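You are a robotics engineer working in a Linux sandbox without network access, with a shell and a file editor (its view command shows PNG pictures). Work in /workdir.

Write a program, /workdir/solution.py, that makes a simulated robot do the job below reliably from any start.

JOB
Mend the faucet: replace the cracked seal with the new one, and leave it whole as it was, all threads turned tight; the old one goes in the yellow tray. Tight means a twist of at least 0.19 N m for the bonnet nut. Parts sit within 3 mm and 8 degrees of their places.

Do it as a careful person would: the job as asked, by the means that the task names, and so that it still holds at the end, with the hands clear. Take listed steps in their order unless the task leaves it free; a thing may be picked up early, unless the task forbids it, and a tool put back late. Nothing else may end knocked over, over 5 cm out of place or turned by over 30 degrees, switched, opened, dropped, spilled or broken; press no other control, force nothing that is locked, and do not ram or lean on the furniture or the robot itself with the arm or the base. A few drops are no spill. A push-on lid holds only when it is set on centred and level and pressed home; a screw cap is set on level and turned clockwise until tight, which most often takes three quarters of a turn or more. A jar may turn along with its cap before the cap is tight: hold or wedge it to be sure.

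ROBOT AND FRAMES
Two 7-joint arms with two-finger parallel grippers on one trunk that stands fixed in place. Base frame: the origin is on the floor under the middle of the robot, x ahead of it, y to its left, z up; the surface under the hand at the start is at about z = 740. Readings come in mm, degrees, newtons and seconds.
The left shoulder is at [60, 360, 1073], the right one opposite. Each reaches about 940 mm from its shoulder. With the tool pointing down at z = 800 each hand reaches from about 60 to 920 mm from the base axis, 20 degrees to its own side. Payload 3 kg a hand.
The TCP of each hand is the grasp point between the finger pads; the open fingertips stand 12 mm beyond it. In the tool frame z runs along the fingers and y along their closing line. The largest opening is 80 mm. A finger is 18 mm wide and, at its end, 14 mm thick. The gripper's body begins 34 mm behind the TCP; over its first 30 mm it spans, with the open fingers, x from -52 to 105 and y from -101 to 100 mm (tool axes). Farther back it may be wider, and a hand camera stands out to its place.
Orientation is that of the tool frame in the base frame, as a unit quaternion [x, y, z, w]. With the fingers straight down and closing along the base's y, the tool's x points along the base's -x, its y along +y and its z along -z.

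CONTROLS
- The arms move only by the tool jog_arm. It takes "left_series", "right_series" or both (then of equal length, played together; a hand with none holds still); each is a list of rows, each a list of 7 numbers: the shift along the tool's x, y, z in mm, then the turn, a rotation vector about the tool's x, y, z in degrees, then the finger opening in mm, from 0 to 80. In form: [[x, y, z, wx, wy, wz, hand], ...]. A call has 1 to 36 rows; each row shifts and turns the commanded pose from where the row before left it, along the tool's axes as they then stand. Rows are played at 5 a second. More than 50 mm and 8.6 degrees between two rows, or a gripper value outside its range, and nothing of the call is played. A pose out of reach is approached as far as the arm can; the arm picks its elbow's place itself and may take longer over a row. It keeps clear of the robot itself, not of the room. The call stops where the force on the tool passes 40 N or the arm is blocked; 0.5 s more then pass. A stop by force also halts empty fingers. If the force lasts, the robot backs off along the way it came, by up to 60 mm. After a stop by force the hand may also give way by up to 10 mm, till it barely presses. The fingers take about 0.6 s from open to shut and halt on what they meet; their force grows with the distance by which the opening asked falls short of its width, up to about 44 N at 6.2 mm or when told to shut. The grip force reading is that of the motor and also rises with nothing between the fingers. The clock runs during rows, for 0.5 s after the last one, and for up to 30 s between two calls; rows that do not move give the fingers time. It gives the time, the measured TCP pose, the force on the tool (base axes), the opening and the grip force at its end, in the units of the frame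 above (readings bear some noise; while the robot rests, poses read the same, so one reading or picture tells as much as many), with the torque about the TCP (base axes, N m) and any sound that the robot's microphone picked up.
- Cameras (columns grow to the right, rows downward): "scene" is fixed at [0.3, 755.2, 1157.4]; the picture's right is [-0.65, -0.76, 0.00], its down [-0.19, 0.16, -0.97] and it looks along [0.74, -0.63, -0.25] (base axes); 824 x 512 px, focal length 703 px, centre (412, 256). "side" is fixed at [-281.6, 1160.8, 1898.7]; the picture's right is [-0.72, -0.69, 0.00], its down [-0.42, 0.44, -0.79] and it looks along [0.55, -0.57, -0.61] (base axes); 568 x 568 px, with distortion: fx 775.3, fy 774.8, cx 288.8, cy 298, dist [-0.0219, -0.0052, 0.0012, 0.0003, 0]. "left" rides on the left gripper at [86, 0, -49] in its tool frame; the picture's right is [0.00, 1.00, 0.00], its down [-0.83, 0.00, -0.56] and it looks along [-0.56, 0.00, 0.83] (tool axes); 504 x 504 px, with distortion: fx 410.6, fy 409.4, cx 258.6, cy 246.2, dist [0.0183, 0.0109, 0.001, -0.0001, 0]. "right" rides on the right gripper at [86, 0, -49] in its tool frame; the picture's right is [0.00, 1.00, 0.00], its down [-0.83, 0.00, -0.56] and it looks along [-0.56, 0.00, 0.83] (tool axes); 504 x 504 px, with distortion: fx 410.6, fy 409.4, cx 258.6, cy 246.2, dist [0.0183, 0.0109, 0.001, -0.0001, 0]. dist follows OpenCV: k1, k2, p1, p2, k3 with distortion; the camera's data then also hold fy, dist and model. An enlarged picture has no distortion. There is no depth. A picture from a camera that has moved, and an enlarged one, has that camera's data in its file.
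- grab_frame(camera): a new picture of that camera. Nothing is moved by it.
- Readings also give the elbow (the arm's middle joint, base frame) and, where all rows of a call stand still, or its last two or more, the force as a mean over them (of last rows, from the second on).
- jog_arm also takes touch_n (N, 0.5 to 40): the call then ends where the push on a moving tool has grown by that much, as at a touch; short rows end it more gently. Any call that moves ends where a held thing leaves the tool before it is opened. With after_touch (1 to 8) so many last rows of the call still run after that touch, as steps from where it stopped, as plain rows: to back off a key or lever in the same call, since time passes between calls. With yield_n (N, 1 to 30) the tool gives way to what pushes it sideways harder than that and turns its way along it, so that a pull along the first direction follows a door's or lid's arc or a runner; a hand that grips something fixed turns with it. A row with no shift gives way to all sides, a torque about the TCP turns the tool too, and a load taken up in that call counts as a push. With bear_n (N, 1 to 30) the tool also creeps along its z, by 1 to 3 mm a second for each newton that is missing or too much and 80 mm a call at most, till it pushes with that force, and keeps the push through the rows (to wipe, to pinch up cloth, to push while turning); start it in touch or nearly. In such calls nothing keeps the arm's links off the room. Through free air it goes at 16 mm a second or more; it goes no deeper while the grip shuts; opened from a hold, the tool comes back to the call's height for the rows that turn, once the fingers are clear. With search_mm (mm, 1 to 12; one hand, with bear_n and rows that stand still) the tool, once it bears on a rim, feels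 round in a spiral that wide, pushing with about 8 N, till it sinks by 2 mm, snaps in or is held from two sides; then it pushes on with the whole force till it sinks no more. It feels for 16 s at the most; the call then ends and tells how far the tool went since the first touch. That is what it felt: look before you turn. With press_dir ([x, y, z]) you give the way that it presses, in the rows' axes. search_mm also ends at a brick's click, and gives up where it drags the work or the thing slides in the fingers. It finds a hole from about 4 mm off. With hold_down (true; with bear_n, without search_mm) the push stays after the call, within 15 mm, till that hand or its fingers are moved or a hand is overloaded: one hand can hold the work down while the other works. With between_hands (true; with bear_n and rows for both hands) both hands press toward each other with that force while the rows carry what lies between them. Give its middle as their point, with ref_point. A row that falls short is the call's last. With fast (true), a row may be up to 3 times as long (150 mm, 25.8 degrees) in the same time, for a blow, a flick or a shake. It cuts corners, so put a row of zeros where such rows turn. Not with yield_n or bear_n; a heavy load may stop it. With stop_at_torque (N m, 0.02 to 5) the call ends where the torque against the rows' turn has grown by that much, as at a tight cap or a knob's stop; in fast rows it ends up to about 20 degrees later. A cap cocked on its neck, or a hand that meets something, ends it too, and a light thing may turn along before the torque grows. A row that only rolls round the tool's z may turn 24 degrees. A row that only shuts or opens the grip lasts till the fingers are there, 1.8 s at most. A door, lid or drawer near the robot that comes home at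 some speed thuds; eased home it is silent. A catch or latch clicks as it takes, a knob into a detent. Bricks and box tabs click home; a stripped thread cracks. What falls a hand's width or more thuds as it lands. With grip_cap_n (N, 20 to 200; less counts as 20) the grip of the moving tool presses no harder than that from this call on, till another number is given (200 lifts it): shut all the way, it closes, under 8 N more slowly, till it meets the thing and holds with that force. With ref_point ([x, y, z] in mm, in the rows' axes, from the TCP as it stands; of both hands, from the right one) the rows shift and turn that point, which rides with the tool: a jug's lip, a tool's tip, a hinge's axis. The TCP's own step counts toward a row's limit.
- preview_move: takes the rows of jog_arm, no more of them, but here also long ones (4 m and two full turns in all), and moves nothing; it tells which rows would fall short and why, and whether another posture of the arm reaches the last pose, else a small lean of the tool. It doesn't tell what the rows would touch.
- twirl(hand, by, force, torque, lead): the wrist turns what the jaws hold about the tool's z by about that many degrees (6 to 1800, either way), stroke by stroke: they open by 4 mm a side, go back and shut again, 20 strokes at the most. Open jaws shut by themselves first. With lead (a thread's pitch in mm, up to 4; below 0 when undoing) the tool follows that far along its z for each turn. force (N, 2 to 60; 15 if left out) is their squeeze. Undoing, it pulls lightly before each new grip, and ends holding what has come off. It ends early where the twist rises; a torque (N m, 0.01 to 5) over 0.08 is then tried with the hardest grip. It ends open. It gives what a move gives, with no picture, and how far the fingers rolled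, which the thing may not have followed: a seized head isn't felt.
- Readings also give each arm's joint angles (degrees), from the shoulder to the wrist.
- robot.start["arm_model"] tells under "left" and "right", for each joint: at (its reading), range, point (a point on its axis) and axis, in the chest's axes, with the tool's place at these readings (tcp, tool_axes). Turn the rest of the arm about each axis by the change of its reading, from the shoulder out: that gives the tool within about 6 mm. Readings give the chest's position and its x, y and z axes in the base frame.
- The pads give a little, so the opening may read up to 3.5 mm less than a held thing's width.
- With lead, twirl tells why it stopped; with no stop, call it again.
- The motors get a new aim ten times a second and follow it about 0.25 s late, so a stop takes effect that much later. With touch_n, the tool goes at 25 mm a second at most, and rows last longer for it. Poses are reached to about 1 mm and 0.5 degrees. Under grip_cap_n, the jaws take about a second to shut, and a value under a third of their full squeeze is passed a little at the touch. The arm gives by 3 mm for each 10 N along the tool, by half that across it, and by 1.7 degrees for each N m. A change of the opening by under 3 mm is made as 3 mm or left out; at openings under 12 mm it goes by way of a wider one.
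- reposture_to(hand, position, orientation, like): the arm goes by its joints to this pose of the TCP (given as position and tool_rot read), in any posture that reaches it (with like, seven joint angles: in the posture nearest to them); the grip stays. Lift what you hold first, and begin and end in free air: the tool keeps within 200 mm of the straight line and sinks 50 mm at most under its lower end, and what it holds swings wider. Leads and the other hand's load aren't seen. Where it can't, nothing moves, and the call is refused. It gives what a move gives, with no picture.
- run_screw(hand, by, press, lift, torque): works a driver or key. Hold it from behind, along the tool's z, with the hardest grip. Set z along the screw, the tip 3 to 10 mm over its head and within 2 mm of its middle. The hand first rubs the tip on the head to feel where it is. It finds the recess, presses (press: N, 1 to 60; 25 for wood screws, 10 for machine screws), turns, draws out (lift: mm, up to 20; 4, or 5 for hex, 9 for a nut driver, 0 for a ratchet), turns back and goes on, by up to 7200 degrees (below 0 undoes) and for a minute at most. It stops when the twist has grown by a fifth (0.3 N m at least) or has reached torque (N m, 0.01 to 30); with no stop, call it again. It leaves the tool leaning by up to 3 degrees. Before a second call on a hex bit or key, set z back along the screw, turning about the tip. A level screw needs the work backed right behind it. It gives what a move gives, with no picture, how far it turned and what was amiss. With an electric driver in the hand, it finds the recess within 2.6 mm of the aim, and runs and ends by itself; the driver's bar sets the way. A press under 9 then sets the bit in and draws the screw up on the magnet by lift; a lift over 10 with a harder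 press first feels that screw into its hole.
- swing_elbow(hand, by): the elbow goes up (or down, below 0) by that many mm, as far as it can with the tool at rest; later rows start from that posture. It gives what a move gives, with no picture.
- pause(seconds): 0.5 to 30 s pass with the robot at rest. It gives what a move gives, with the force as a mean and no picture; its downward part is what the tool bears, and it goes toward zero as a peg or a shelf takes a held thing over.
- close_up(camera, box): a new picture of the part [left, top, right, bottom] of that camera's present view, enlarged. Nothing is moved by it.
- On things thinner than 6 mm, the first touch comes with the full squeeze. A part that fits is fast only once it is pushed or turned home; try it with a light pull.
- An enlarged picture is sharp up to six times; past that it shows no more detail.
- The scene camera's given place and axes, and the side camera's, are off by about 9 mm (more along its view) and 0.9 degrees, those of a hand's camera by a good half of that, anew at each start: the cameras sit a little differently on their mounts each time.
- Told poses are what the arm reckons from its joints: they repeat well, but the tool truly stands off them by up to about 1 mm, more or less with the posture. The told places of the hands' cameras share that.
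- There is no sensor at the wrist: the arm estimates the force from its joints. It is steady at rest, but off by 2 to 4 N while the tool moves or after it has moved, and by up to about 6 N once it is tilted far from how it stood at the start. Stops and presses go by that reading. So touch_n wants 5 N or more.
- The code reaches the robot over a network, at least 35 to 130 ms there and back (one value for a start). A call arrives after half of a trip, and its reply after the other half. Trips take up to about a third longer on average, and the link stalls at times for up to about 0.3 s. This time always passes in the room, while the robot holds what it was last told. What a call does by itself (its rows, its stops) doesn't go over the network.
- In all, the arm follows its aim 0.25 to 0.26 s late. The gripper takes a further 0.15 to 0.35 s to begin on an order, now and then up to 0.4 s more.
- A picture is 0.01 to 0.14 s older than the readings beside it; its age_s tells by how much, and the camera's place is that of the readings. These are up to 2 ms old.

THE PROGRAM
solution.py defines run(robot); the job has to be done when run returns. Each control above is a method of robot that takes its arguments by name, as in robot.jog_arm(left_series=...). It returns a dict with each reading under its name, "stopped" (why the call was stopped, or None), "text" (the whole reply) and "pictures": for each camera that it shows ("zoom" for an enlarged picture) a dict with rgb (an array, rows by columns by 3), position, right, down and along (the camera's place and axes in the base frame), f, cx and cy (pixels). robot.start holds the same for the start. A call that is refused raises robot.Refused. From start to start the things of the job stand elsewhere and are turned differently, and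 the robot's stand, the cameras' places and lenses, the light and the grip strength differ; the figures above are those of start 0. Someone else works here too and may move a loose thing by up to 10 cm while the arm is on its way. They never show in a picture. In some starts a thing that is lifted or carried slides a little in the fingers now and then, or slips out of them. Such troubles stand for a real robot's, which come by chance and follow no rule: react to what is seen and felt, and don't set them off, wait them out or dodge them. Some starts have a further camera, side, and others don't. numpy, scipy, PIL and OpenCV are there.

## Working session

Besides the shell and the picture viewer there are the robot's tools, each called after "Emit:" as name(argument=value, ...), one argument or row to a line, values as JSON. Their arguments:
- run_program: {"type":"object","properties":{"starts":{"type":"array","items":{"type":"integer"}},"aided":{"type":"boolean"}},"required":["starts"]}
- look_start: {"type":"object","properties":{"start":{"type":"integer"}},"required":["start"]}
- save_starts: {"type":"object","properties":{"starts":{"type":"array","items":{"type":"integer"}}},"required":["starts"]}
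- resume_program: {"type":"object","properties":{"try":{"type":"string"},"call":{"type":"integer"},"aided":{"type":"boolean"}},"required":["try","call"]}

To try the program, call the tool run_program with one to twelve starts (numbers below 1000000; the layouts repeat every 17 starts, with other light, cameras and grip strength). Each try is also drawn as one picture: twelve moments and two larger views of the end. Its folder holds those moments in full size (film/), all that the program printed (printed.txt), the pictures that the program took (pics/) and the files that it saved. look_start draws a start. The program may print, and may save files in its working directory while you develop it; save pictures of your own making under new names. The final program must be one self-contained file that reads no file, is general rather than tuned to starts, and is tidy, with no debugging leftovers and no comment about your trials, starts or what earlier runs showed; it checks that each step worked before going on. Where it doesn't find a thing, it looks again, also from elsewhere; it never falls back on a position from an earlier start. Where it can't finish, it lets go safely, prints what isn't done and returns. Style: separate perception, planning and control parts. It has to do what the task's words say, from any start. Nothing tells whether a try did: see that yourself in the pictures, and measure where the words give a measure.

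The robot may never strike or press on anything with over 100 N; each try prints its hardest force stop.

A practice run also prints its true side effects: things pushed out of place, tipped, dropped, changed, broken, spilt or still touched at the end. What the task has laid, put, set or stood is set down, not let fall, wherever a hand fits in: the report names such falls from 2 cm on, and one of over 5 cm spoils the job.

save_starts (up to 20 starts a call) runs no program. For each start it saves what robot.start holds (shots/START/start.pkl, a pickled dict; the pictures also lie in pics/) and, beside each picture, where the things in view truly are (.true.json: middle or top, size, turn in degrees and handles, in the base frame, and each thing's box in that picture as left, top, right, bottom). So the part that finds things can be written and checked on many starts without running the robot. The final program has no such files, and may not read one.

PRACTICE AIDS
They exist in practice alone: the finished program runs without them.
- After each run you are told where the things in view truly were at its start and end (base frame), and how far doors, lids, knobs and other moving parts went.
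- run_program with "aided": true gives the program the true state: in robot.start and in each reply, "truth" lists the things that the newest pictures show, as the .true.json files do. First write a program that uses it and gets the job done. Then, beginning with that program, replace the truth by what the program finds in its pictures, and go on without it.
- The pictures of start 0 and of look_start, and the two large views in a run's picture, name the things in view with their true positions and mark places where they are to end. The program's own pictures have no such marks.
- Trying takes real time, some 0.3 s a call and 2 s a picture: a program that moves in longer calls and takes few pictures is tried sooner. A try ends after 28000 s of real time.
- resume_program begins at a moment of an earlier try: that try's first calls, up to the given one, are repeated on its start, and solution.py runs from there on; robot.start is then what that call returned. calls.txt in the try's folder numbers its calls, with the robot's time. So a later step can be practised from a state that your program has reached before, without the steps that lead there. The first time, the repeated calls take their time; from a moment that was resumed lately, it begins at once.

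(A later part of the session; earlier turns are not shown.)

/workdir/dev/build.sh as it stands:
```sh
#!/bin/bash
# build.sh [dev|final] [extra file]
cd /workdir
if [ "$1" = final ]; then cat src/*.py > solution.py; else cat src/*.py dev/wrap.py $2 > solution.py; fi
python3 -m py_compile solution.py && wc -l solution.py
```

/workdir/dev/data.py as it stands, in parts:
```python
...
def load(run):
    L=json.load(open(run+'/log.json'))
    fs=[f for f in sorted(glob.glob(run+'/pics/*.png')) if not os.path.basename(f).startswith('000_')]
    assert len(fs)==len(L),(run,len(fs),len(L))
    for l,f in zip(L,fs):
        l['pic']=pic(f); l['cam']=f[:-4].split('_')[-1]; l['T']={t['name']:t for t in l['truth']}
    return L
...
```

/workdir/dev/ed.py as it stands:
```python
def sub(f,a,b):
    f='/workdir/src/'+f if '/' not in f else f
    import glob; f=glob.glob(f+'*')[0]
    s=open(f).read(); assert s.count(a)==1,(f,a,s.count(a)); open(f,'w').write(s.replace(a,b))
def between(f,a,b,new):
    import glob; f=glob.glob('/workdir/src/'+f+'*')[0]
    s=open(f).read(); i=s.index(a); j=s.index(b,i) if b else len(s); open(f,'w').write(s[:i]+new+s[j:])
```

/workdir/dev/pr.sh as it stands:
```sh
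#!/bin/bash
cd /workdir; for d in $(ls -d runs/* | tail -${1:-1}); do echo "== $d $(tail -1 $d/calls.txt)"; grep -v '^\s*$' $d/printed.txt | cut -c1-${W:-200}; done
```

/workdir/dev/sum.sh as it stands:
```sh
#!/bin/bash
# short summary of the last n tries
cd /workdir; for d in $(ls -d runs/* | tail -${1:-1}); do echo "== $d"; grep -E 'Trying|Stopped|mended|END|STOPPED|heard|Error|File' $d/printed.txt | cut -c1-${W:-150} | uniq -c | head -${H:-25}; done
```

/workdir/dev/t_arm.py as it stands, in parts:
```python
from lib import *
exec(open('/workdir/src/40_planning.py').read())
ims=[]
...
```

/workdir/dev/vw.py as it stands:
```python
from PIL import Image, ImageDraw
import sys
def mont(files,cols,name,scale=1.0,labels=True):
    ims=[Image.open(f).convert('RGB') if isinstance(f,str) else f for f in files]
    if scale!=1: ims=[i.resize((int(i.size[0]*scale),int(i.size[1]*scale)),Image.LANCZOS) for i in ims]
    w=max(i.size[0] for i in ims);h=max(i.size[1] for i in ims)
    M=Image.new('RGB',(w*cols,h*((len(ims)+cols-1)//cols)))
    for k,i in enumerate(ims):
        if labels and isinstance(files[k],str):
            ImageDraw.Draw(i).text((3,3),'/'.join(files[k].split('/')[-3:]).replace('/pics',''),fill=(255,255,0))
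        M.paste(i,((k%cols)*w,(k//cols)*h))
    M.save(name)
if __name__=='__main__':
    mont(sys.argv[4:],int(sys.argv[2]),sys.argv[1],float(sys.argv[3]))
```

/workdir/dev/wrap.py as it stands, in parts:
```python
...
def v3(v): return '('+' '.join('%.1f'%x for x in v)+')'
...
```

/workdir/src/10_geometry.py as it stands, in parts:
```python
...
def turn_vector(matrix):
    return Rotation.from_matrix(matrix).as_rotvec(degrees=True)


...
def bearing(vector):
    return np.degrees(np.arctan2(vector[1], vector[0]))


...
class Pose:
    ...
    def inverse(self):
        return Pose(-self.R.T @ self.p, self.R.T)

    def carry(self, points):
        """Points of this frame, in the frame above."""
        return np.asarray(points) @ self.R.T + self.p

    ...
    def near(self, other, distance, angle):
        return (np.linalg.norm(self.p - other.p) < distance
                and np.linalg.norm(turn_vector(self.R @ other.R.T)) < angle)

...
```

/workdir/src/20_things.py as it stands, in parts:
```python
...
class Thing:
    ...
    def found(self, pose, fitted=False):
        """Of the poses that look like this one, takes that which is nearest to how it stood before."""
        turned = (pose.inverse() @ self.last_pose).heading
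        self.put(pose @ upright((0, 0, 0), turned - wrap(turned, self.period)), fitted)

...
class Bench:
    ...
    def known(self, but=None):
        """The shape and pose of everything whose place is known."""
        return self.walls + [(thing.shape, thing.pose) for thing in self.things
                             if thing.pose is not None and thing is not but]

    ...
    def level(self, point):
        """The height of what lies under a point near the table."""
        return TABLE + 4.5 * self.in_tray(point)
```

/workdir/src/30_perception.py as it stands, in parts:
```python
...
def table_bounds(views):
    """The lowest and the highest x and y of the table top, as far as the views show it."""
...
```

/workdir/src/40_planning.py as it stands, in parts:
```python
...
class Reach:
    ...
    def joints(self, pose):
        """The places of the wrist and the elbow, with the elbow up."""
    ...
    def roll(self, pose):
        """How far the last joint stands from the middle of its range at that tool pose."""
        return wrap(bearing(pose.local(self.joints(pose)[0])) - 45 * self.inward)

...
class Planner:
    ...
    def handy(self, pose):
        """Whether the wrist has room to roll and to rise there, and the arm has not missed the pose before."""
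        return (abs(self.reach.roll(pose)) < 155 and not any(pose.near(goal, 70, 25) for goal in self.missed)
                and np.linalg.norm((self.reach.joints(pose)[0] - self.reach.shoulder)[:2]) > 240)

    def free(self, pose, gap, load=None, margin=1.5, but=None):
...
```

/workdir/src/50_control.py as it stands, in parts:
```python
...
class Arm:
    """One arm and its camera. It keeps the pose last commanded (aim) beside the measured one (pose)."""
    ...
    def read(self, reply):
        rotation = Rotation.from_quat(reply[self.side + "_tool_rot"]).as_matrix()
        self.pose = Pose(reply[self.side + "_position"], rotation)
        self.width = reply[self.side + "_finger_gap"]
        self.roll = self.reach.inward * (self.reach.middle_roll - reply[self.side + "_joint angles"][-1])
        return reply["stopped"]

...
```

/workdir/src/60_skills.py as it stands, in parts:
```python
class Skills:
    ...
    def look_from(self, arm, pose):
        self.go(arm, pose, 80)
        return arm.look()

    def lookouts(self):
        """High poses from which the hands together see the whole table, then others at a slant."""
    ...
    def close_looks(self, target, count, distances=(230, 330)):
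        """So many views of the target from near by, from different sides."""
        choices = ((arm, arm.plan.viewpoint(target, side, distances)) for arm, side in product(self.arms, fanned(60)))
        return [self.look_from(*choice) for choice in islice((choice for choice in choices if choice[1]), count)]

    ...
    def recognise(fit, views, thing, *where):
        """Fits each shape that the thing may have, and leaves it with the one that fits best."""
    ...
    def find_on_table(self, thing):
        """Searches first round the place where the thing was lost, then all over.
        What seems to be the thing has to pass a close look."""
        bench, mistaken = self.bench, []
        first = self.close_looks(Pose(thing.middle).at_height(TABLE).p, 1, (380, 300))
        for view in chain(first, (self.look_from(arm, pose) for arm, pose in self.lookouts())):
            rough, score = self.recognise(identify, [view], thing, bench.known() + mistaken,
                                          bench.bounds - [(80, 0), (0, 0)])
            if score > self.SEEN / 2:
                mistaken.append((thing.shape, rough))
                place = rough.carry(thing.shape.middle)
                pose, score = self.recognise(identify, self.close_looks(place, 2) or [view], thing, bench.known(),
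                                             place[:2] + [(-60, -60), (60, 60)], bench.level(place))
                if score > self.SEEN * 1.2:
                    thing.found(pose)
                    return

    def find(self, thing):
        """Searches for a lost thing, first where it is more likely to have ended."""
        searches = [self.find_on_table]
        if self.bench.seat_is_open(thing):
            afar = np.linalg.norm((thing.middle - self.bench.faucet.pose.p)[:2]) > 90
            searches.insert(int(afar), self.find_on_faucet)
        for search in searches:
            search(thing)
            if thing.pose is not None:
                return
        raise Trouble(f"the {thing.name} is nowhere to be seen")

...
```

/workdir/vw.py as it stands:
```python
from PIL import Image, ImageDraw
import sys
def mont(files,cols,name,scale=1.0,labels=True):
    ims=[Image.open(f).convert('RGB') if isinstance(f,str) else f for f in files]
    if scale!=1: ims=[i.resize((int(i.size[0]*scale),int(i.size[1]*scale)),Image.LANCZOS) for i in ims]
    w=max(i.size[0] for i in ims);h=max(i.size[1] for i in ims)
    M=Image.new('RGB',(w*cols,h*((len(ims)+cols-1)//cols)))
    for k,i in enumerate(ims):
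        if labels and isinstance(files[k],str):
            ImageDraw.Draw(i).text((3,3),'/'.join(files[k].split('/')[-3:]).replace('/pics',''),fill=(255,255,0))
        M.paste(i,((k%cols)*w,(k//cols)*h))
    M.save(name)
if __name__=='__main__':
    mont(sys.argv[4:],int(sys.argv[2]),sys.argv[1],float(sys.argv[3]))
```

```bash
cd /workdir && dev/pr.sh | head -40; dev/sum.sh; cat /tmp/cov.txt
```

```text
== runs/057_start8 354 1005.4 s jog_arm
STEP discard cracked seal c0 t378 cpu1
  4 stk cracked seal s0.00 (718.9 73.3 855.0) h25 t13.9 E(51.1 16.3 115.4) tilt0 off(2.8 0.8 -1.0)
  6 id cracked seal s0.47 (667.8 57.2 740.0) h-85 t0.0 E(-0.2 1.2 0.6) 4s
  10 id cracked seal s0.65 (667.7 57.2 740.1) h-84 t0.0 E(-0.3 1.2 0.7) 9s
  14 feel l (0.1 -0.5 35.0)>(0.3 -0.2 -0.4) h-20 l0 w79.7
  15 feel l (0.3 -0.2 9.6)>(0.4 -0.5 6.8) h-20 l0 w79.7 touch
  17 feel l (16.5 -28.8 3.2)>(0.5 0.0 -0.4) h-20 l0 w79.7
  21 trk cracked seal s0.12 (656.0 77.0 740.1) h109 t0.0 E(1.0 1.0 -12.3) tilt90
Trying again: the cracked seal is not where it should be
  25 stk cracked seal s0.00 (720.2 72.9 860.2) h91 t15.6 E(65.1 -4.3 107.6) tilt90 off(2.4 -0.5 4.2)
  27 id cracked seal s0.40 (656.9 73.0 756.7) h32 t88.7 E(-0.2 1.1 -0.2) 4s
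  31 id cracked seal s0.71 (652.1 81.1 756.9) h32 t89.6 E(-0.4 1.2 -0.1) 7s
  33 trk cracked seal s0.37 (650.8 81.8 755.9) h33 t90.1 E(-1.7 2.0 -1.2)
  35 trk cracked seal s0.39 (651.4 81.6 756.0) h33 t90.2 E(-1.1 1.7 -1.0)
  37 feel l (-0.7 -0.8 35.3)>(-0.0 -0.1 -0.1) h-20 l0 w79.7
  38 feel l (-0.0 -0.1 9.9)>(0.4 -0.9 7.1) h-20 l0 w79.7 touch
  40 feel l (46.1 -26.2 2.9)>(-0.5 1.1 -0.2) h-20 l0 w79.7
  43 trk cracked seal s0.33 (626.6 99.0 756.5) h60 t96.8
  45 trk cracked seal s0.11 (637.6 95.2 756.7) h48 t97.9
Trying again: the cracked seal is not where it should be
Trying again: the left hand has no free way to its goal
  49 id cracked seal s0.51 (638.8 92.1 739.9) h-18 t0.0 4s
  53 id cracked seal s0.74 (639.3 91.9 739.8) h-12 t0.1 9s
  56 trk cracked seal s0.83 (638.2 91.1 739.8) h-13 t0.1
  58 trk cracked seal s0.84 (638.1 91.0 739.9) h-13 t0.1
  60 feel r (0.4 0.0 35.1)>(1.0 -0.4 -0.7) h167 l0 w56.0
  62 feel r (1.0 -0.4 -16.6)>(0.1 -0.4 -0.6) h167 l0 w32.9
  63 held cracked seal s0.75 (637.2 90.6 755.8) h-13 t0.0 E(-0.8 -0.4 0.4) tilt180 mv(-0.1 -0.4 -0.2)
  66 trk tray s0.60 (810.1 -141.9 739.7) h-76 t0.2 E(0.1 -0.9 -0.3)
  68 held cracked seal s0.82 (812.3 -141.1 768.7) h16 t1.1 E(1.3 -0.1 -1.7) tilt180 mv(2.5 0.7 -0.7)
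  70 held cracked seal s0.80 (810.8 -141.4 769.2) h17 t1.4 E(1.7 0.6 -1.2) tilt180 mv(-0.1 0.4 -0.7)
  72 feel r (0.3 -0.1 15.5)>(1.3 0.1 3.5) h196 l0 w32.6
  76 trk cracked seal s0.74 (808.2 -142.1 744.1) h16 t0.0 E(-0.8 -0.2 0.7) tilt180
  79 trk tray s0.52 (810.7 -141.9 739.7) h-76 t0.3 E(-0.3 -1.0 -0.3)
  79 trk cracked seal s0.48 (808.8 -141.1 743.9) h16 t0.1 E(-0.2 0.9 0.5) tilt180
STEP put_on new seal c79 t581 cpu70
  81 trk new seal s0.81 (689.9 -59.8 740.2) h105 t0.0 E(-0.1 1.2 0.8)
  83 trk new seal s0.82 (689.9 -59.9 740.1) h105 t0.1 E(-0.1 1.1 0.7)
  85 feel l (0.3 0.3 34.1)>(-0.0 0.8 -0.9) h105 l0 w55.6
== runs/057_start8
      2 Trying again: the cracked seal is not where it should be
      1 Trying again: the left hand has no free way to its goal
      1    150 heard: thud
      1    STOPPED 150 stopped in row 13 (left hand): the held thing left the tool; the comma
      1 Trying again: the part slipped out of the fingers
      1 Trying again: the sleeve is not where it should be
      1    212 heard: snap
      1 Trying again: the handle is not where it should be
      1 The faucet is mended.
      1 END calls 253 t1005 cpu131 elbow-352.0
[719.8  70.6 740. ] leaflet [877.5 465.1 740.9] tray [ 808.7 -141.4  739.7] 1084.6425123214722
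 165 : : . f : X X X X X X X X X X X X X # # # #
 150 : . . : : X X X X X X X X X X f X X X X X X
 135 . . . : : d X X X X X X X X X f X X X X X X
 120 . . . : : d X X X X X X X X f f X d X X X X
 105 . . . : : d d X X X X X X f . f f f f f X X
  90 . . . : # # # # # # # X f f . : : : : f X X
  75 . . . # # # # # # # # # . . . : : : f X X X
  60 . . . # # # # # # # # # d X d f X X d X X X
  45 . . . # # # # # # # # # X X # # # # X X X X
  30 . . . : # # # # # # # # # # # # # # X X X X
  15 . . : : d X X X X # # # # # # # # # X X X X
   0 . . : : d X X X X # # # # X X X X X X X X X
 -15 . . : : d X X X X # # # # # # # # # X X X X
 -30 . . . : # # # # # # # # # # # # # # X X X X
 -45 . . . # # # # # # # # # d f # # # # X X X X
 -60 . . . # # # # # # # # # d : : d d X X X X X
 -75 . . . # # # # # # # # # : : : f d d X X X X
 -90 . . . . # # # # # # # : : : : : : : X X X X
-105 . . . . # # # . . . . . : : : : : : d X X X
-120 . . . # # # # # . . . . : : : : : : f X X X
-135 . . . # # # # # . . . . # # # # # : : X X X
```

```bash
cd /workdir && dev/build.sh dev
```

```text
1708 solution.py
```

Emit:
run_program(
  starts=[10,11,14,25],
  aided=true,
)

```text
start 10: the program ran to its end; ended at 881 s after 302 calls; force stops 0; side effects: none; picture: runs/058_start10/film.png
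truly, at the start (base frame, mm): new seal middle [640.0, -92.0, 744.0], turned 176.0 degrees; faucet handle middle [670.0, 107.0, 936.0], turned -90.0 degrees; trim sleeve middle [670.0, 70.0, 879.0], turned -90.0 degrees; scrap top [789.0, -105.0, 744.0], turned -100.0 degrees
truly, at the end (base frame, mm): new seal middle [670.0, 70.0, 860.0], turned 90.0 degrees; faucet cartridge middle [670.0, 70.0, 899.0], turned -89.0 degrees; faucet handle middle [861.0, 310.0, 757.0], turned -164.0 degrees; bonnet nut middle [670.0, 70.0, 876.0], turned 72.0 degrees; trim sleeve middle [670.0, 70.0, 879.0], turned -90.0 degrees; cracked seal middle [778.0, -102.0, 748.0], turned 172.0 degrees; scrap top [787.0, -104.0, 744.0], turned -100.0 degrees

start 11: the program ran to its end; ended at 676 s after 238 calls; force stops 1, the hardest at 40 N; side effects: none; picture: runs/058_start11/film.png
truly, at the start (base frame, mm): new seal middle [501.0, -31.0, 744.0], turned 57.0 degrees; faucet handle middle [720.0, 157.0, 936.0], turned -90.0 degrees; trim sleeve middle [720.0, 120.0, 879.0], turned -90.0 degrees; scrap top [837.0, -91.0, 744.0], turned -16.0 degrees
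truly, at the end (base frame, mm): new seal middle [720.0, 120.0, 860.0], turned 89.0 degrees; faucet handle middle [719.0, 156.0, 936.0], turned -88.0 degrees; trim sleeve middle [720.0, 120.0, 879.0], turned -90.0 degrees; cracked seal middle [818.0, -85.0, 748.0], turned 169.0 degrees; scrap top [837.0, -91.0, 744.0], turned -16.0 degrees

start 14: the program ran to its end; ended at 640 s after 217 calls; force stops 0; side effects: none; picture: runs/058_start14/film.png
truly, at the start (base frame, mm): new seal middle [570.0, -54.0, 744.0], turned 43.0 degrees; faucet handle middle [670.0, 157.0, 936.0], turned -90.0 degrees; trim sleeve middle [670.0, 120.0, 879.0], turned -90.0 degrees; scrap top [773.0, -78.0, 744.0], turned 49.0 degrees; faucet leaflet middle [810.0, 527.0, 873.0], turned -81.0 degrees
truly, at the end (base frame, mm): new seal middle [670.0, 120.0, 860.0], turned 89.0 degrees; faucet handle middle [670.0, 157.0, 936.0], turned -89.0 degrees; trim sleeve middle [670.0, 120.0, 879.0], turned -90.0 degrees; cracked seal middle [765.0, -67.0, 748.0], turned 168.0 degrees; scrap top [773.0, -78.0, 744.0], turned 49.0 degrees

start 25: the program ran to its end; ended at 658 s after 235 calls; force stops 0; side effects: none; picture: runs/058_start25/film.png
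truly, at the start (base frame, mm): new seal middle [690.0, -61.0, 744.0], turned -75.0 degrees; faucet handle middle [720.0, 107.0, 936.0], turned -90.0 degrees; trim sleeve middle [720.0, 70.0, 879.0], turned -90.0 degrees; scrap top [810.0, -141.0, 744.0], turned -76.0 degrees
truly, at the end (base frame, mm): new seal middle [720.0, 70.0, 860.0], turned -90.0 degrees; faucet handle middle [720.0, 106.0, 936.0], turned -90.0 degrees; trim sleeve middle [720.0, 70.0, 879.0], turned -90.0 degrees; cracked seal middle [808.0, -142.0, 748.0], turned -164.0 degrees; scrap top [810.0, -141.0, 744.0], turned -76.0 degrees
```

```bash
cd /workdir && H=40 dev/sum.sh 4; grep -v '^\s*$' runs/058_start10/printed.txt | cut -c1-170 | awk '/STEP put_on handle/{f=1} f' | head -40
```

```text
== runs/058_start10
      1    STOPPED 32 stopped in row 10 (left hand): the held thing left the tool; the comma
      1 Trying again: the part slipped out of the fingers
      1 Trying again: the arm fell short of its goal
      1    101 heard: pop
      1    266 heard: snap
      1 Trying again: neither hand can get at the handle
      2 Trying again: the arm fell short of its goal
      1    STOPPED 295 stopped in row 16 (right hand): the arm was blocked (forearm on something outside); the commanded pose is now the measured one
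      1 Trying again: the right arm met something on its way
      2 Trying again: the arm fell short of its goal
      1    STOPPED 298 stopped in row 15 (right hand): the arm was blocked (forearm on something outside); the commanded pose is now the measured one
      1 Trying again: the right arm met something on its way
      1    STOPPED 299 stopped in row 2 (right hand): the arm was blocked (forearm on something outside); the commanded pose is now the measured one
      1 Trying again: the right arm met something on its way
      1 Trying again: the arm fell short of its goal
      1 Stopped: the arm fell short of its goal. Not done: put on the handle, see that the cracked seal is still in the tray.
      1    STOPPED 302 stopped in row 15 (right hand): the arm was blocked (forearm on something outside); the commanded pose is now the measured one
      1 END calls 302 t881 cpu123 elbow-517.1
== runs/058_start11
      1    48 heard: pop
      1 Trying again: the nut does not come away
      1    213 heard: snap
      1    STOPPED 213 stopped in row 13 (left hand): the force on the tool passed its limit at 40 N (the readings are from after the stop); the commanded pos
      1 The faucet is mended.
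      1 END calls 238 t676 cpu61 elbow-359.0
== runs/058_start14
      1    48 heard: pop
      1    192 heard: snap
      1 The faucet is mended.
      1 END calls 217 t640 cpu58 elbow-364.1
== runs/058_start25
      1    48 heard: pop
      1    210 heard: snap
      1 The faucet is mended.
      1 END calls 235 t658 cpu65 elbow-362.0
STEP put_on handle c269 t790 cpu103
Trying again: neither hand can get at the handle
Trying again: the arm fell short of its goal
Trying again: the arm fell short of its goal
  274 id handle s0.00 none
  277 id handle s0.09 (289.8 44.6 760.6) h-7 t91.1 E(-538.1 -287.8 -1.7)
  279 id handle s0.00 none
  281 id handle s0.00 none
  284 id handle s0.00 none
  286 id handle s0.00 none
  289 id handle s0.22 (198.6 278.6 760.3) h96 t94.5 E(-648.2 6.0 -1.9) tilt90
  294 id handle s0.16 (200.4 279.6 762.6) h83 t171.6 E(-654.7 7.2 -7.8) tilt90 8s
   STOPPED 295 stopped in row 16 (right hand): the arm was blocked (forearm on something outside); the commanded pose is now the measured one
Trying again: the right arm met something on its way
Trying again: the arm fell short of its goal
Trying again: the arm fell short of its goal
   STOPPED 298 stopped in row 15 (right hand): the arm was blocked (forearm on something outside); the commanded pose is now the measured one
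Trying again: the right arm met something on its way
   STOPPED 299 stopped in row 2 (right hand): the arm was blocked (forearm on something outside); the commanded pose is now the measured one
Trying again: the right arm met something on its way
Trying again: the arm fell short of its goal
Stopped: the arm fell short of its goal. Not done: put on the handle, see that the cracked seal is still in the tray.
   STOPPED 302 stopped in row 15 (right hand): the arm was blocked (forearm on something outside); the commanded pose is now the measured one
END calls 302 t881 cpu123 elbow-517.1
```

```bash
cd /workdir && grep -v '^\s*$' runs/058_start10/printed.txt | cut -c1-170 | head -60 | tail -46
```

```text
  28 stk handle s0.83 (669.7 68.9 920.2) h90 t3.9 E(-0.3 -0.9 -0.3) off(0.3 -0.1 -0.1)
  30 feel l (-0.3 0.6 35.1)>(-0.1 0.4 0.1) h90 l0 w61.0
   STOPPED 32 stopped in row 10 (left hand): the held thing left the tool; the comma
  33 feel l (0.3 -0.1 16.4)>(1.0 0.0 11.3) h90 l0 w0.0 touch
Trying again: the part slipped out of the fingers
  40 stk handle s0.00 (668.9 69.5 916.9) h90 t0.6 E(-192.5 -204.5 178.1) tilt90 off(1.1 0.8 -3.4) 3s
  43 id handle s0.00 none
  46 id handle s0.00 none
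  48 id handle s0.05 (365.3 -252.5 764.5) h90 t171.9 E(-496.1 -524.3 -5.3) tilt90
  50 id handle s0.00 none
  53 id handle s0.00 none
  55 id handle s0.00 none
  58 id handle s0.27 (200.5 123.4 759.9) h-98 t92.9 E(-648.0 -224.6 -1.9) tilt90
  62 id handle s0.14 (146.5 118.9 757.6) h98 t101.0 E(-701.9 -152.9 -2.3) tilt90 7s
  64 id handle s0.29 (199.2 632.7 760.8) h-97 t95.5 E(-648.4 285.0 -1.9) tilt90 4s
Trying again: the arm fell short of its goal
  71 stk handle s0.00 (666.3 67.9 916.3) h90 t6.8 E(-192.8 -205.6 176.2) tilt90 off(-0.4 3.3 -4.2)
  74 id handle s0.00 none
  77 id handle s0.00 none
  79 id handle s0.00 none
  81 id handle s0.00 none
  84 id handle s0.00 none
  86 id handle s0.00 none
  89 id handle s0.27 (198.6 -11.6 761.9) h97 t96.9 E(-649.3 -284.0 -1.8) tilt90 3s
  93 id handle s0.13 (142.9 123.8 756.9) h-98 t88.8 E(-705.2 -224.3 -2.0) 8s
  95 id handle s0.27 (198.3 633.6 760.7) h-97 t95.0 E(-649.1 286.1 -1.9) tilt90 4s
  95 id handle s0.27 (198.3 633.6 760.8) h-97 t95.1 E(-649.1 286.1 -1.9) tilt90 4s
STEP take_off sleeve c95 t211 cpu75
  97 stk sleeve s0.81 (669.6 68.7 836.9) h89 t0.2 E(-0.3 -1.2 -1.9) off(-0.2 -0.0 -1.1)
  99 feel l (-0.2 0.6 35.8)>(0.1 0.4 0.3) h90 l0 w79.5
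   101 heard: pop
  101 feel l (0.1 0.3 -15.9)>(-0.2 0.5 0.5) h90 l0 w55.2
  102 held sleeve s0.79 (669.6 68.9 853.8) h90 t0.1 E(-0.4 -1.0 -1.0) mv(0.2 0.1 0.7)
  105 held sleeve s0.77 (509.4 115.4 764.8) h90 t0.2 E(-0.6 -1.5 -1.1) mv(-0.3 -0.0 0.2)
  107 feel l (0.5 -0.2 15.6)>(0.5 -0.3 4.5) h90 l0 w55.2 touch
  111 trk sleeve s0.56 (510.1 114.8 739.7) h93 t0.2 E(0.2 -1.0 -0.1)
STEP take_off nut c111 t246 cpu77
  113 stk nut s0.84 (669.6 69.2 844.2) h75 t0.0 E(-0.3 -0.8 0.7) off(0.3 -0.0 0.2)
  115 feel l (0.0 -0.1 35.1)>(0.3 0.2 -0.7) h105 l0 w70.2
   116 twirl -1800 dz 4.4 None gap 70.2 75s
   117 twirl -936 dz 2.0 None gap 70.2 63s
   118 twirl -456 dz 5.3 None gap 70.2 57s
  120 feel l (0.0 0.0 -16.0)>(0.1 0.0 0.7) h194 l0 w47.2
  121 held nut s0.68 (670.9 70.0 866.1) h-171 t0.1 E(0.8 -0.0 -0.4) mv(-0.1 0.4 -0.9)
  124 held nut s0.63 (540.6 264.7 765.1) h-172 t0.5 E(1.3 -0.1 -0.4) mv(0.3 -0.6 -0.1)
  126 feel l (0.4 -0.6 15.1)>(0.7 -0.3 4.3) h194 l0 w47.2 touch
```

View /workdir/runs/058_start10/film.png

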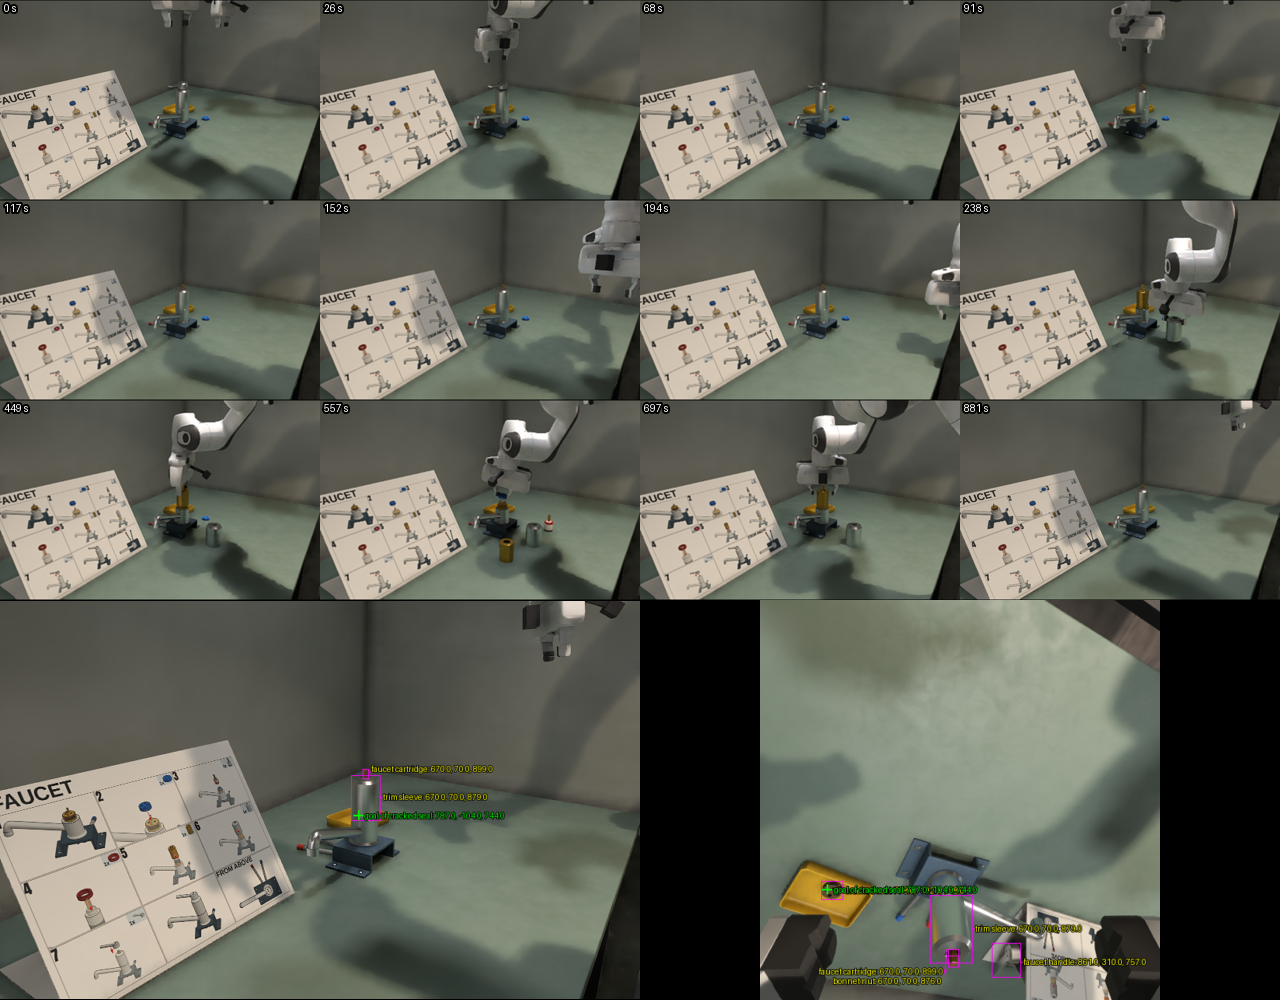

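```bash
cd /workdir && ls runs/058_start10/pics | grep png | head -40 | tr '\n' ' '; python3 - <<'EOF'
import json
L=json.load(open('runs/058_start10/log.json'))
for e in L[8:30]: print(e['call'],[round(x) for x in e['p']],[(t['name'],t.get('box')) for t in e['truth'] if 'handle' in t['name']])
EOF
```

```text
000_left.png 000_right.png 000_scene.png 000_side.png 003_right.png 007_left.png 009_left.png 012_left.png 014_left.png 017_left.png 019_left.png 022_left.png 026_right.png 029_right.png 031_right.png 035_left.png 048_left.png 051_left.png 055_right.png 058_left.png 061_left.png 063_left.png 067_right.png 069_right.png 073_left.png 076_left.png 078_left.png 081_left.png 087_left.png 090_left.png 093_right.png 097_left.png 099_left.png 101_left.png 105_right.png 107_right.png 110_left.png 113_left.png 115_left.png 118_left.png 21 [638, 85, 1035] [('faucet handle', None)]
23 [641, 48, 1034] [('faucet handle', None)]
25 [672, 34, 1034] [('faucet handle', None)]
28 [670, 69, 980] [('faucet handle', None)]
38 [642, 117, 1081] [('faucet handle', None)]
40 [666, 136, 1081] [('faucet handle', None)]
43 [480, -330, 1249] [('faucet handle', None)]
46 [480, 330, 1248] [('faucet handle', None)]
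48 [560, 40, 1248] [('faucet handle', None)]
50 [597, 192, 1140] [('faucet handle', None)]
53 [600, -159, 1139] [('faucet handle', None)]
55 [590, -316, 1139] [('faucet handle', None)]
58 [348, 173, 1169] [('faucet handle', None)]
60 [216, 78, 904] [('faucet handle', None)]
62 [209, 78, 903] [('faucet handle', None)]
64 [339, 410, 1170] [('faucet handle', None)]
69 [641, 117, 1081] [('faucet handle', None)]
71 [667, 136, 1081] [('faucet handle', None)]
74 [479, -330, 1248] [('faucet handle', None)]
77 [480, 329, 1248] [('faucet handle', None)]
79 [560, 40, 1248] [('faucet handle', None)]
81 [597, 191, 1140] [('faucet handle', None)]
```

```bash
cd /workdir && python3 vw.py v/a.png 3 1 runs/058_start10/pics/{058_left,061_left,063_left,073_left,078_left,081_left}.png
```

```text
(no output)
```

View /workdir/v/a.png

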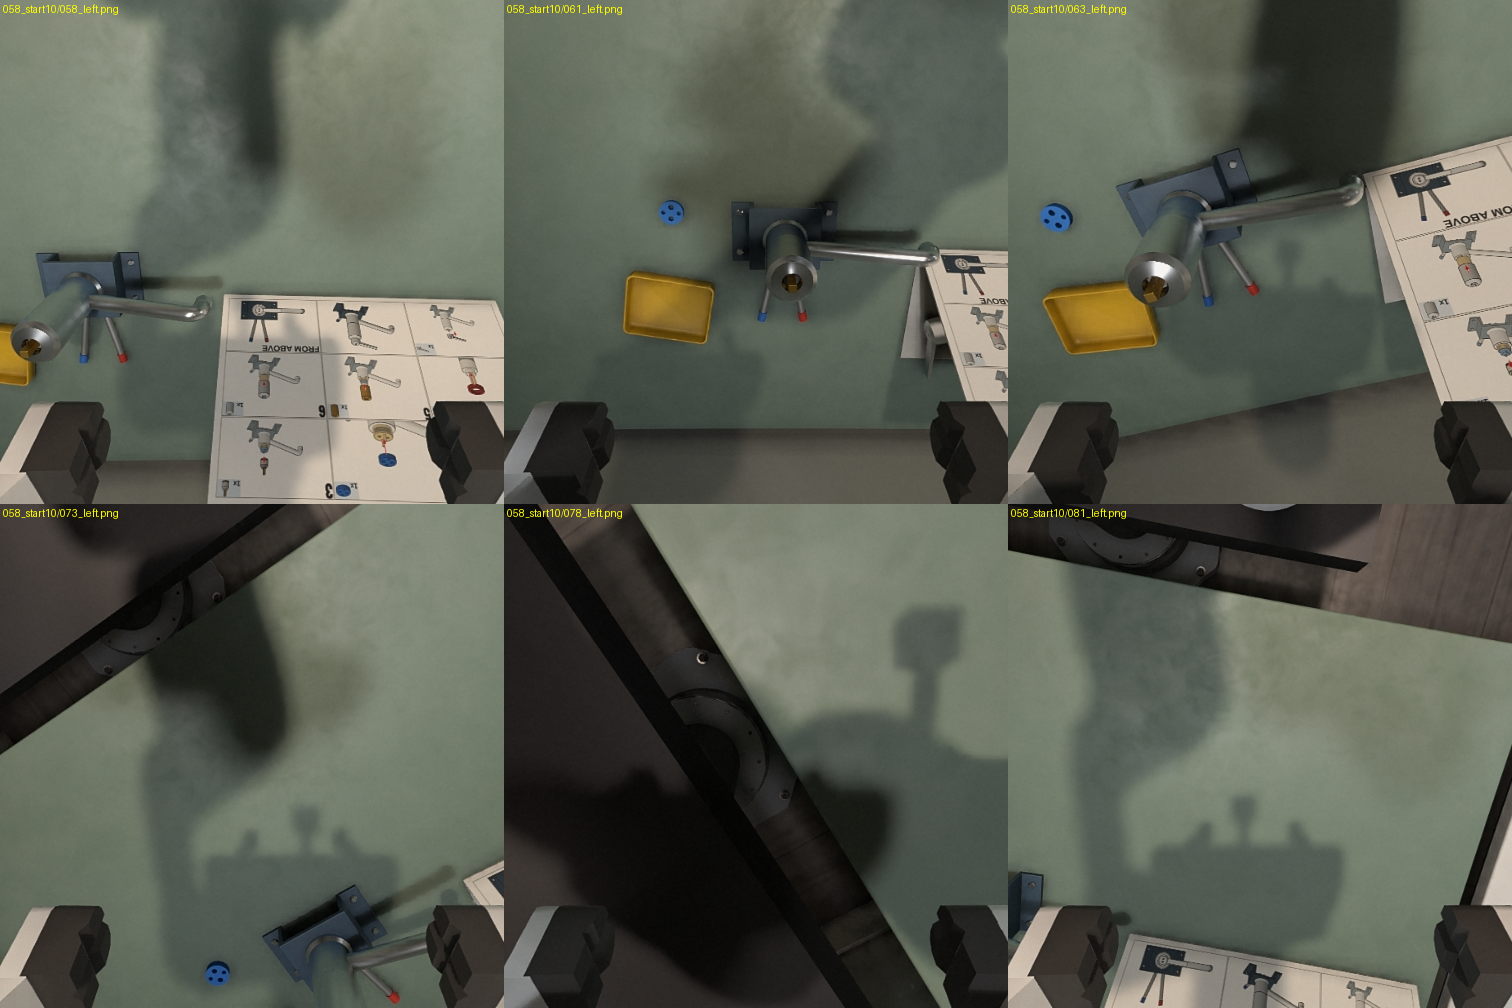

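```bash
cd /workdir && python3 - <<'EOF'
import json,pickle,glob,numpy as np
np.set_printoptions(precision=0,suppress=True,linewidth=200)
for d in sorted(glob.glob('runs/05[48]_*'))+sorted(glob.glob('runs/049_*')):
    f=sorted(glob.glob(d+'/state_*.pkl'))[0]; s=pickle.load(open(f,'rb')); F=s['poses']['faucet'][0]
    print(d,F[:2],(s['bounds']-F[:2]).ravel())
A=json.load(open('runs/058_start10/arm.json'))
for e in A:
    if e['call']>=286: print(e['call'],'R',np.array(e['right_position']),np.array(e['right_elbow']),np.array(e['right_joint angles']),'L',np.array(e['left_position']))
EOF
```

```text
runs/054_start2 [720. 118.] [-420. -658.  365.  587.]
runs/054_start4 [670.  19.] [-370. -654.  380.  641.]
runs/054_start5 [670.  70.] [-370. -645.  365.  615.]
runs/054_start6 [720. 120.] [-420. -650.  365.  590.]
runs/054_start8 [720.  71.] [-420. -646.  370.  629.]
runs/054_start9 [669.  19.] [-369. -639.  366.  641.]
runs/058_start10 [670.  69.] [-370. -644.  370.  616.]
runs/058_start11 [720. 121.] [-420. -656.  385.  569.]
runs/058_start14 [670. 120.] [-370. -645.  380.  560.]
runs/058_start25 [720.  70.] [-420. -640.  365.  630.]
runs/049_start12 [721.  21.] [-421. -641.  359.  634.]
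runs/049_start15 [670. 119.] [-370. -649.  365.  591.]
runs/049_start5 [670.  70.] [-370. -645.  365.  615.]
runs/049_start6 [720. 120.] [-420. -650.  365.  595.]
runs/049_start7 [670. -29.] [-365. -641.  385.  649.]
runs/049_start9 [669.  19.] [-369. -639.  366.  641.]
287 R [ 480. -330. 1248.] [  57. -335. 1399.] [-16. -16.  17. 107.   4. 102.  -0.] L [ 480.  330. 1248.]
288 R [ 480. -330. 1248.] [  58. -335. 1399.] [-16. -16.  17. 107.   4. 102.  -0.] L [ 348.  173. 1169.]
290 R [ 480. -330. 1248.] [  58. -335. 1399.] [-16. -16.  17. 107.   4. 102.  -0.] L [360. 273. 948.]
292 R [ 480. -330. 1248.] [  58. -335. 1399.] [-16. -16.  17. 107.   4. 102.  -0.] L [ 480.  331. 1248.]
293 R [208. 284. 901.] [ 263. -157. 1229.] [ 30.  53.  61.  93. -48.  70.  27.] L [ 480.  330. 1248.]
295 R [ 373.  -95. 1115.] [ 177. -511. 1338.] [-73.  42. 124. 131. -27.  84.  36.] L [ 480.  330. 1248.]
296 R [ 230.  280. 1003.] [ 231. -217. 1312.] [ 21.  34.  62. 105. -35.  51.  28.] L [ 480.  330. 1248.]
297 R [ 229.  282. 1001.] [ 232. -216. 1311.] [ 21.  35.  61. 105. -35.  51.  28.] L [ 480.  330. 1248.]
298 R [ 379.  -87. 1153.] [ 168. -517. 1338.] [-76.  43. 128. 128. -24.  82.  37.] L [ 480.  330. 1248.]
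299 R [ 380.  -88. 1153.] [ 164. -515. 1341.] [-76.  42. 128. 128. -23.  82.  36.] L [ 480.  329. 1249.]
300 R [ 230.  287. 1010.] [ 219. -214. 1318.] [ 24.  32.  58. 105. -32.  49.  26.] L [ 480.  329. 1248.]
301 R [ 230.  287. 1010.] [ 219. -214. 1318.] [ 24.  32.  58. 105. -32.  49.  26.] L [ 480.  329. 1248.]
302 R [ 381.  -88. 1155.] [ 141. -504. 1355.] [-83.  38. 131. 129. -18.  80.  33.] L [ 480.  328. 1249.]
```

```bash
cd /workdir && for d in runs/04[5-9]_* runs/05*; do n=$(grep -c 'left the tool' $d/printed.txt); m=$(grep -c mended $d/printed.txt); s=$(grep -c '^STEP' $d/printed.txt); echo -n "$(basename $d) steps$s drops$n ok$m :"; awk '/^STEP/{s=$2" "$3} /left the tool/{printf " [%s %s]", s, $6}' $d/printed.txt; echo; done
```

```text
045_start1 steps1 drops0 ok0 :
046_start1 steps1 drops0 ok0 :
047_start0 steps11 drops2 ok0 : [take_off sleeve 6] [take_off sleeve 6]
047_start13 steps11 drops0 ok0 :
047_start16 steps12 drops0 ok0 :
047_start7 steps10 drops0 ok0 :
048_start0 steps18 drops4 ok1 : [put_on cartridge 6] [put_on cartridge 6] [put_on handle 5] [put_on handle 5]
048_start13 steps18 drops0 ok1 :
048_start16 steps18 drops0 ok1 :
048_start7 steps12 drops2 ok0 : [discard cracked 13] [discard cracked 13]
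049_start12 steps18 drops0 ok1 :
049_start15 steps18 drops0 ok1 :
049_start5 steps18 drops6 ok1 : [discard cracked 11] [discard cracked 11] [discard cracked 19] [discard cracked 19] [put_on new 2] [put_on new 2]
049_start6 steps16 drops2 ok0 : [put_on sleeve 4] [put_on sleeve 4]
049_start7 steps18 drops2 ok1 : [put_on cartridge 10] [put_on cartridge 10]
049_start9 steps18 drops0 ok1 :
050_start15 steps1 drops0 ok0 :
051_start15 steps1 drops0 ok0 :
052_start15 steps1 drops0 ok0 :
053_start15 steps1 drops0 ok0 :
054_start2 steps18 drops0 ok1 :
054_start4 steps18 drops0 ok1 :
054_start5 steps18 drops2 ok1 : [put_on nut 12] [put_on handle 6]
054_start6 steps18 drops0 ok1 :
054_start8 steps11 drops1 ok0 : [discard cracked 9]
054_start9 steps18 drops0 ok1 :
055_start4 steps7 drops0 ok0 :
056_start8 steps1 drops0 ok0 :
057_start8 steps8 drops1 ok1 : [put_on sleeve 13]
058_start10 steps17 drops1 ok0 : [take_off handle 10]
058_start11 steps18 drops0 ok1 :
058_start14 steps18 drops0 ok1 :
058_start25 steps18 drops0 ok1 :
```

```bash
cd /workdir/dev && python3 - <<'EOF'
from ed import *
between('60_skills','''        for view in chain(first, (self.look_from''','''    def find(self, thing):''','''        for view in chain(first, (self.look_from(arm, pose) for arm, pose in self.lookouts())):
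            bounds = table_bounds([view]) + [(15, 15), (-15, -15)]
            rough, score = self.recognise(identify, [view], thing, bench.known() + mistaken, bounds)
            if score > self.SEEN / 2:
                mistaken.append((thing.shape, rough))
                place = rough.carry(thing.shape.middle)
                views = self.close_looks(place, 2) if ((bounds[0] < place[:2]) & (place[:2] < bounds[1])).all() else []
                if views:
                    pose, score = self.recognise(identify, views, thing, bench.known(),
                                                 place[:2] + [(-60, -60), (60, 60)], bench.level(place))
                    if score > self.SEEN * 1.2:
                        thing.found(pose)
                        return

''')
sub('40_planning','''        """Whether the wrist has room to roll and to rise there, and the arm has not missed the pose before."""
        return (abs(self.reach.roll(pose)) < 155 and not any(pose.near(goal, 70, 25) for goal in self.missed)
                and np.linalg.norm((self.reach.joints(pose)[0] - self.reach.shoulder)[:2]) > 240)
''','''        """Whether the pose lies ahead, with room for the wrist to roll and to rise, and was not missed before."""
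        reach = self.reach
        return (abs(bearing(pose.p - reach.shoulder)) < 65 and abs(reach.roll(pose)) < 155
                and np.linalg.norm((reach.joints(pose)[0] - reach.shoulder)[:2]) > 240
                and not any(pose.near(goal, 70, 25) for goal in self.missed))
''')
EOF
cd ..; grep -v '^\s*$' runs/058_start11/printed.txt | cut -c1-170 | awk '/STEP take_off nut/{f=1} f' | head -22;  grep -v '^\s*$' runs/058_start11/printed.txt | cut -c1-170 | grep -B6 -A6 'passed its limit'
```

```text
STEP take_off nut c58 t121 cpu33
  60 stk nut s0.81 (720.2 120.3 844.0) h75 t0.1 E(0.2 0.2 0.5) off(-0.5 0.0 -0.0)
  62 feel l (0.4 -0.3 35.5)>(0.3 -0.1 -0.2) h105 l0 w70.4
   63 twirl -1800 dz 3.8 None gap 70.4 65s
   64 twirl -1008 dz 4.2 None gap 70.4 64s
  66 feel l (0.0 0.1 -16.0)>(0.0 0.1 -16.0) h276 l1 w46.2 touch
  67 feel l (0.0 0.0 0.0)>(0.0 0.0 0.0) h276 l1 w46.2
Trying again: the nut does not come away
  74 stk nut s0.78 (720.3 120.4 849.9) h97 t0.1 E(0.3 0.4 0.4) off(-0.4 -0.0 5.9)
  76 stk nut s0.81 (720.3 120.2 849.7) h-84 t0.2 E(0.3 0.1 0.2) off(-0.6 -0.0 5.7)
  78 feel l (0.1 0.5 34.9)>(0.2 0.1 0.2) h96 l0 w69.9
   79 twirl -456 dz 4.7 it has come off its thread and is still held gap 46.2 24s
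  81 feel l (0.0 0.2 -15.2)>(-0.2 0.3 0.9) h276 l0 w46.2
  82 held nut s0.65 (720.6 121.0 873.2) h-84 t1.0 E(0.7 -0.5 1.7) mv(-0.1 0.6 1.7)
  85 held nut s0.60 (568.0 333.7 766.4) h-83 t1.1 E(0.0 0.3 2.9) mv(-0.6 -0.6 1.1)
  87 feel l (0.5 -0.1 14.6)>(1.1 -0.3 6.7) h276 l1 w46.5 touch
  91 trk nut s0.73 (569.8 335.8 739.8) h-84 t0.1 E(0.7 1.8 -0.7)
STEP take_off cartridge c91 t323 cpu37
  93 stk cartridge s0.69 (720.3 120.4 865.2) h77 t1.3 E(-0.4 0.0 -0.3) off(-0.4 -0.0 0.2)
  95 feel l (0.2 0.4 35.2)>(-0.1 0.2 0.2) h77 l0 w57.5
  97 feel l (0.3 0.3 -15.4)>(0.3 0.2 0.5) h77 l0 w33.4
  98 held cartridge s0.79 (719.8 120.6 881.2) h75 t1.1 E(0.3 0.2 -0.3) mv(-1.0 0.3 -0.3)
  200 feel l (-0.3 -0.3 34.6)>(-0.6 -0.3 -0.1) h90 l0 w78.0
  202 feel l (0.2 -0.1 -15.9)>(-0.2 0.2 -0.6) h90 l0 w55.2
  203 held sleeve s0.74 (419.1 244.0 755.3) h81 t0.3 E(-0.1 0.2 -0.6) mv(-0.5 0.0 0.4)
  205 held sleeve s0.80 (721.0 119.9 944.2) h79 t0.1 E(-0.1 -0.1 -0.7) mv(0.3 0.1 -0.3)
  208 feel l (0.0 0.2 103.9)>(-0.1 0.1 5.2) h90 l1 w55.2 touch
   213 heard: snap
   STOPPED 213 stopped in row 13 (left hand): the force on the tool passed its limit at 40 N (the readings are from after the stop); the commanded pose is now the measure
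  213 feel l (-0.9 0.4 27.7)>(-0.3 0.3 20.1) h90 l0 w29.9 touch
  216 stk sleeve s0.78 (720.3 120.5 838.1) h89 t0.1 E(0.3 0.6 -0.7) off(0.1 -0.3 0.1)
STEP put_on handle c216 t639 cpu57
  218 trk handle s0.58 (540.1 119.1 738.9) h90 t0.3 E(0.1 1.2 0.0)
  220 trk handle s0.58 (540.3 119.1 739.0) h90 t0.2 E(0.3 1.1 0.0)
  222 feel l (0.4 0.2 34.5)>(0.2 0.2 -0.1) h90 l0 w61.2
```

```bash
cd /workdir && cat > dev/stress.py <<'EOF'


# practice only: lets the load fall now and then, to exercise the recovery
import random
RNG=random.Random(); RATE=0.014; MAXDROPS=5; DROPS=[]
_play=Arm.play
def play(self,poses,**o):
    far=len(poses)>3 and (np.linalg.norm((poses[-1].p-self.aim.p)[:2])>20 or poses[-1].p[2]>self.aim.p[2]+10)
    if self.load and self.width>5 and far and len(DROPS)<MAXDROPS and RNG.random()<RATE*len(poses):
        k=RNG.randrange(1,min(len(poses),33)); goals=(poses+[poses[-1]]*3)[:k+3]
        steps=[a.inverse()@b for a,b in zip([self.aim,*goals],goals)]
        rows=[[*s.p.tolist(),*turn_vector(s.R).tolist(),float(self.gap if i<k else min(self.width+8,80))] for i,s in enumerate(steps)]
        DROPS.append(self.load[0].name); print('INJECT',self.load[0].name,v3((goals[k+1]@self.load[1]).p-JOB.bench.faucet.pose.p),'call',S.n+1)
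        self.read(self.robot.jog_arm(**{self.side+'_series':rows})); self.aim=self.pose
        _play(self,[self.aim]*3); self.gap=0; _play(self,[self.aim]*2); self.aim=self.pose
        return 'the held thing left the tool'
    return _play(self,poses,**o)
Arm.play=play
EOF
sed -i "s/Trying|Stopped/INJECT|Trying|Stopped/" dev/sum.sh; sed -i "s/| cut -c1/| grep -vE 'heard: (pop|snap|thud)|part slipped' | cut -c1/" dev/sum.sh; cat dev/sum.sh; dev/build.sh dev dev/stress.py
```

```text
#!/bin/bash
# short summary of the last n tries
cd /workdir; for d in $(ls -d runs/* | tail -${1:-1}); do echo "== $d"; grep -E 'INJECT|Trying|Stopped|mended|END|STOPPED|heard|Error|File' $d/printed.txt | grep -vE 'heard: (pop|snap|thud)|part slipped' | cut -c1-${W:-150} | uniq -c | head -${H:-25}; done
1730 solution.py
```

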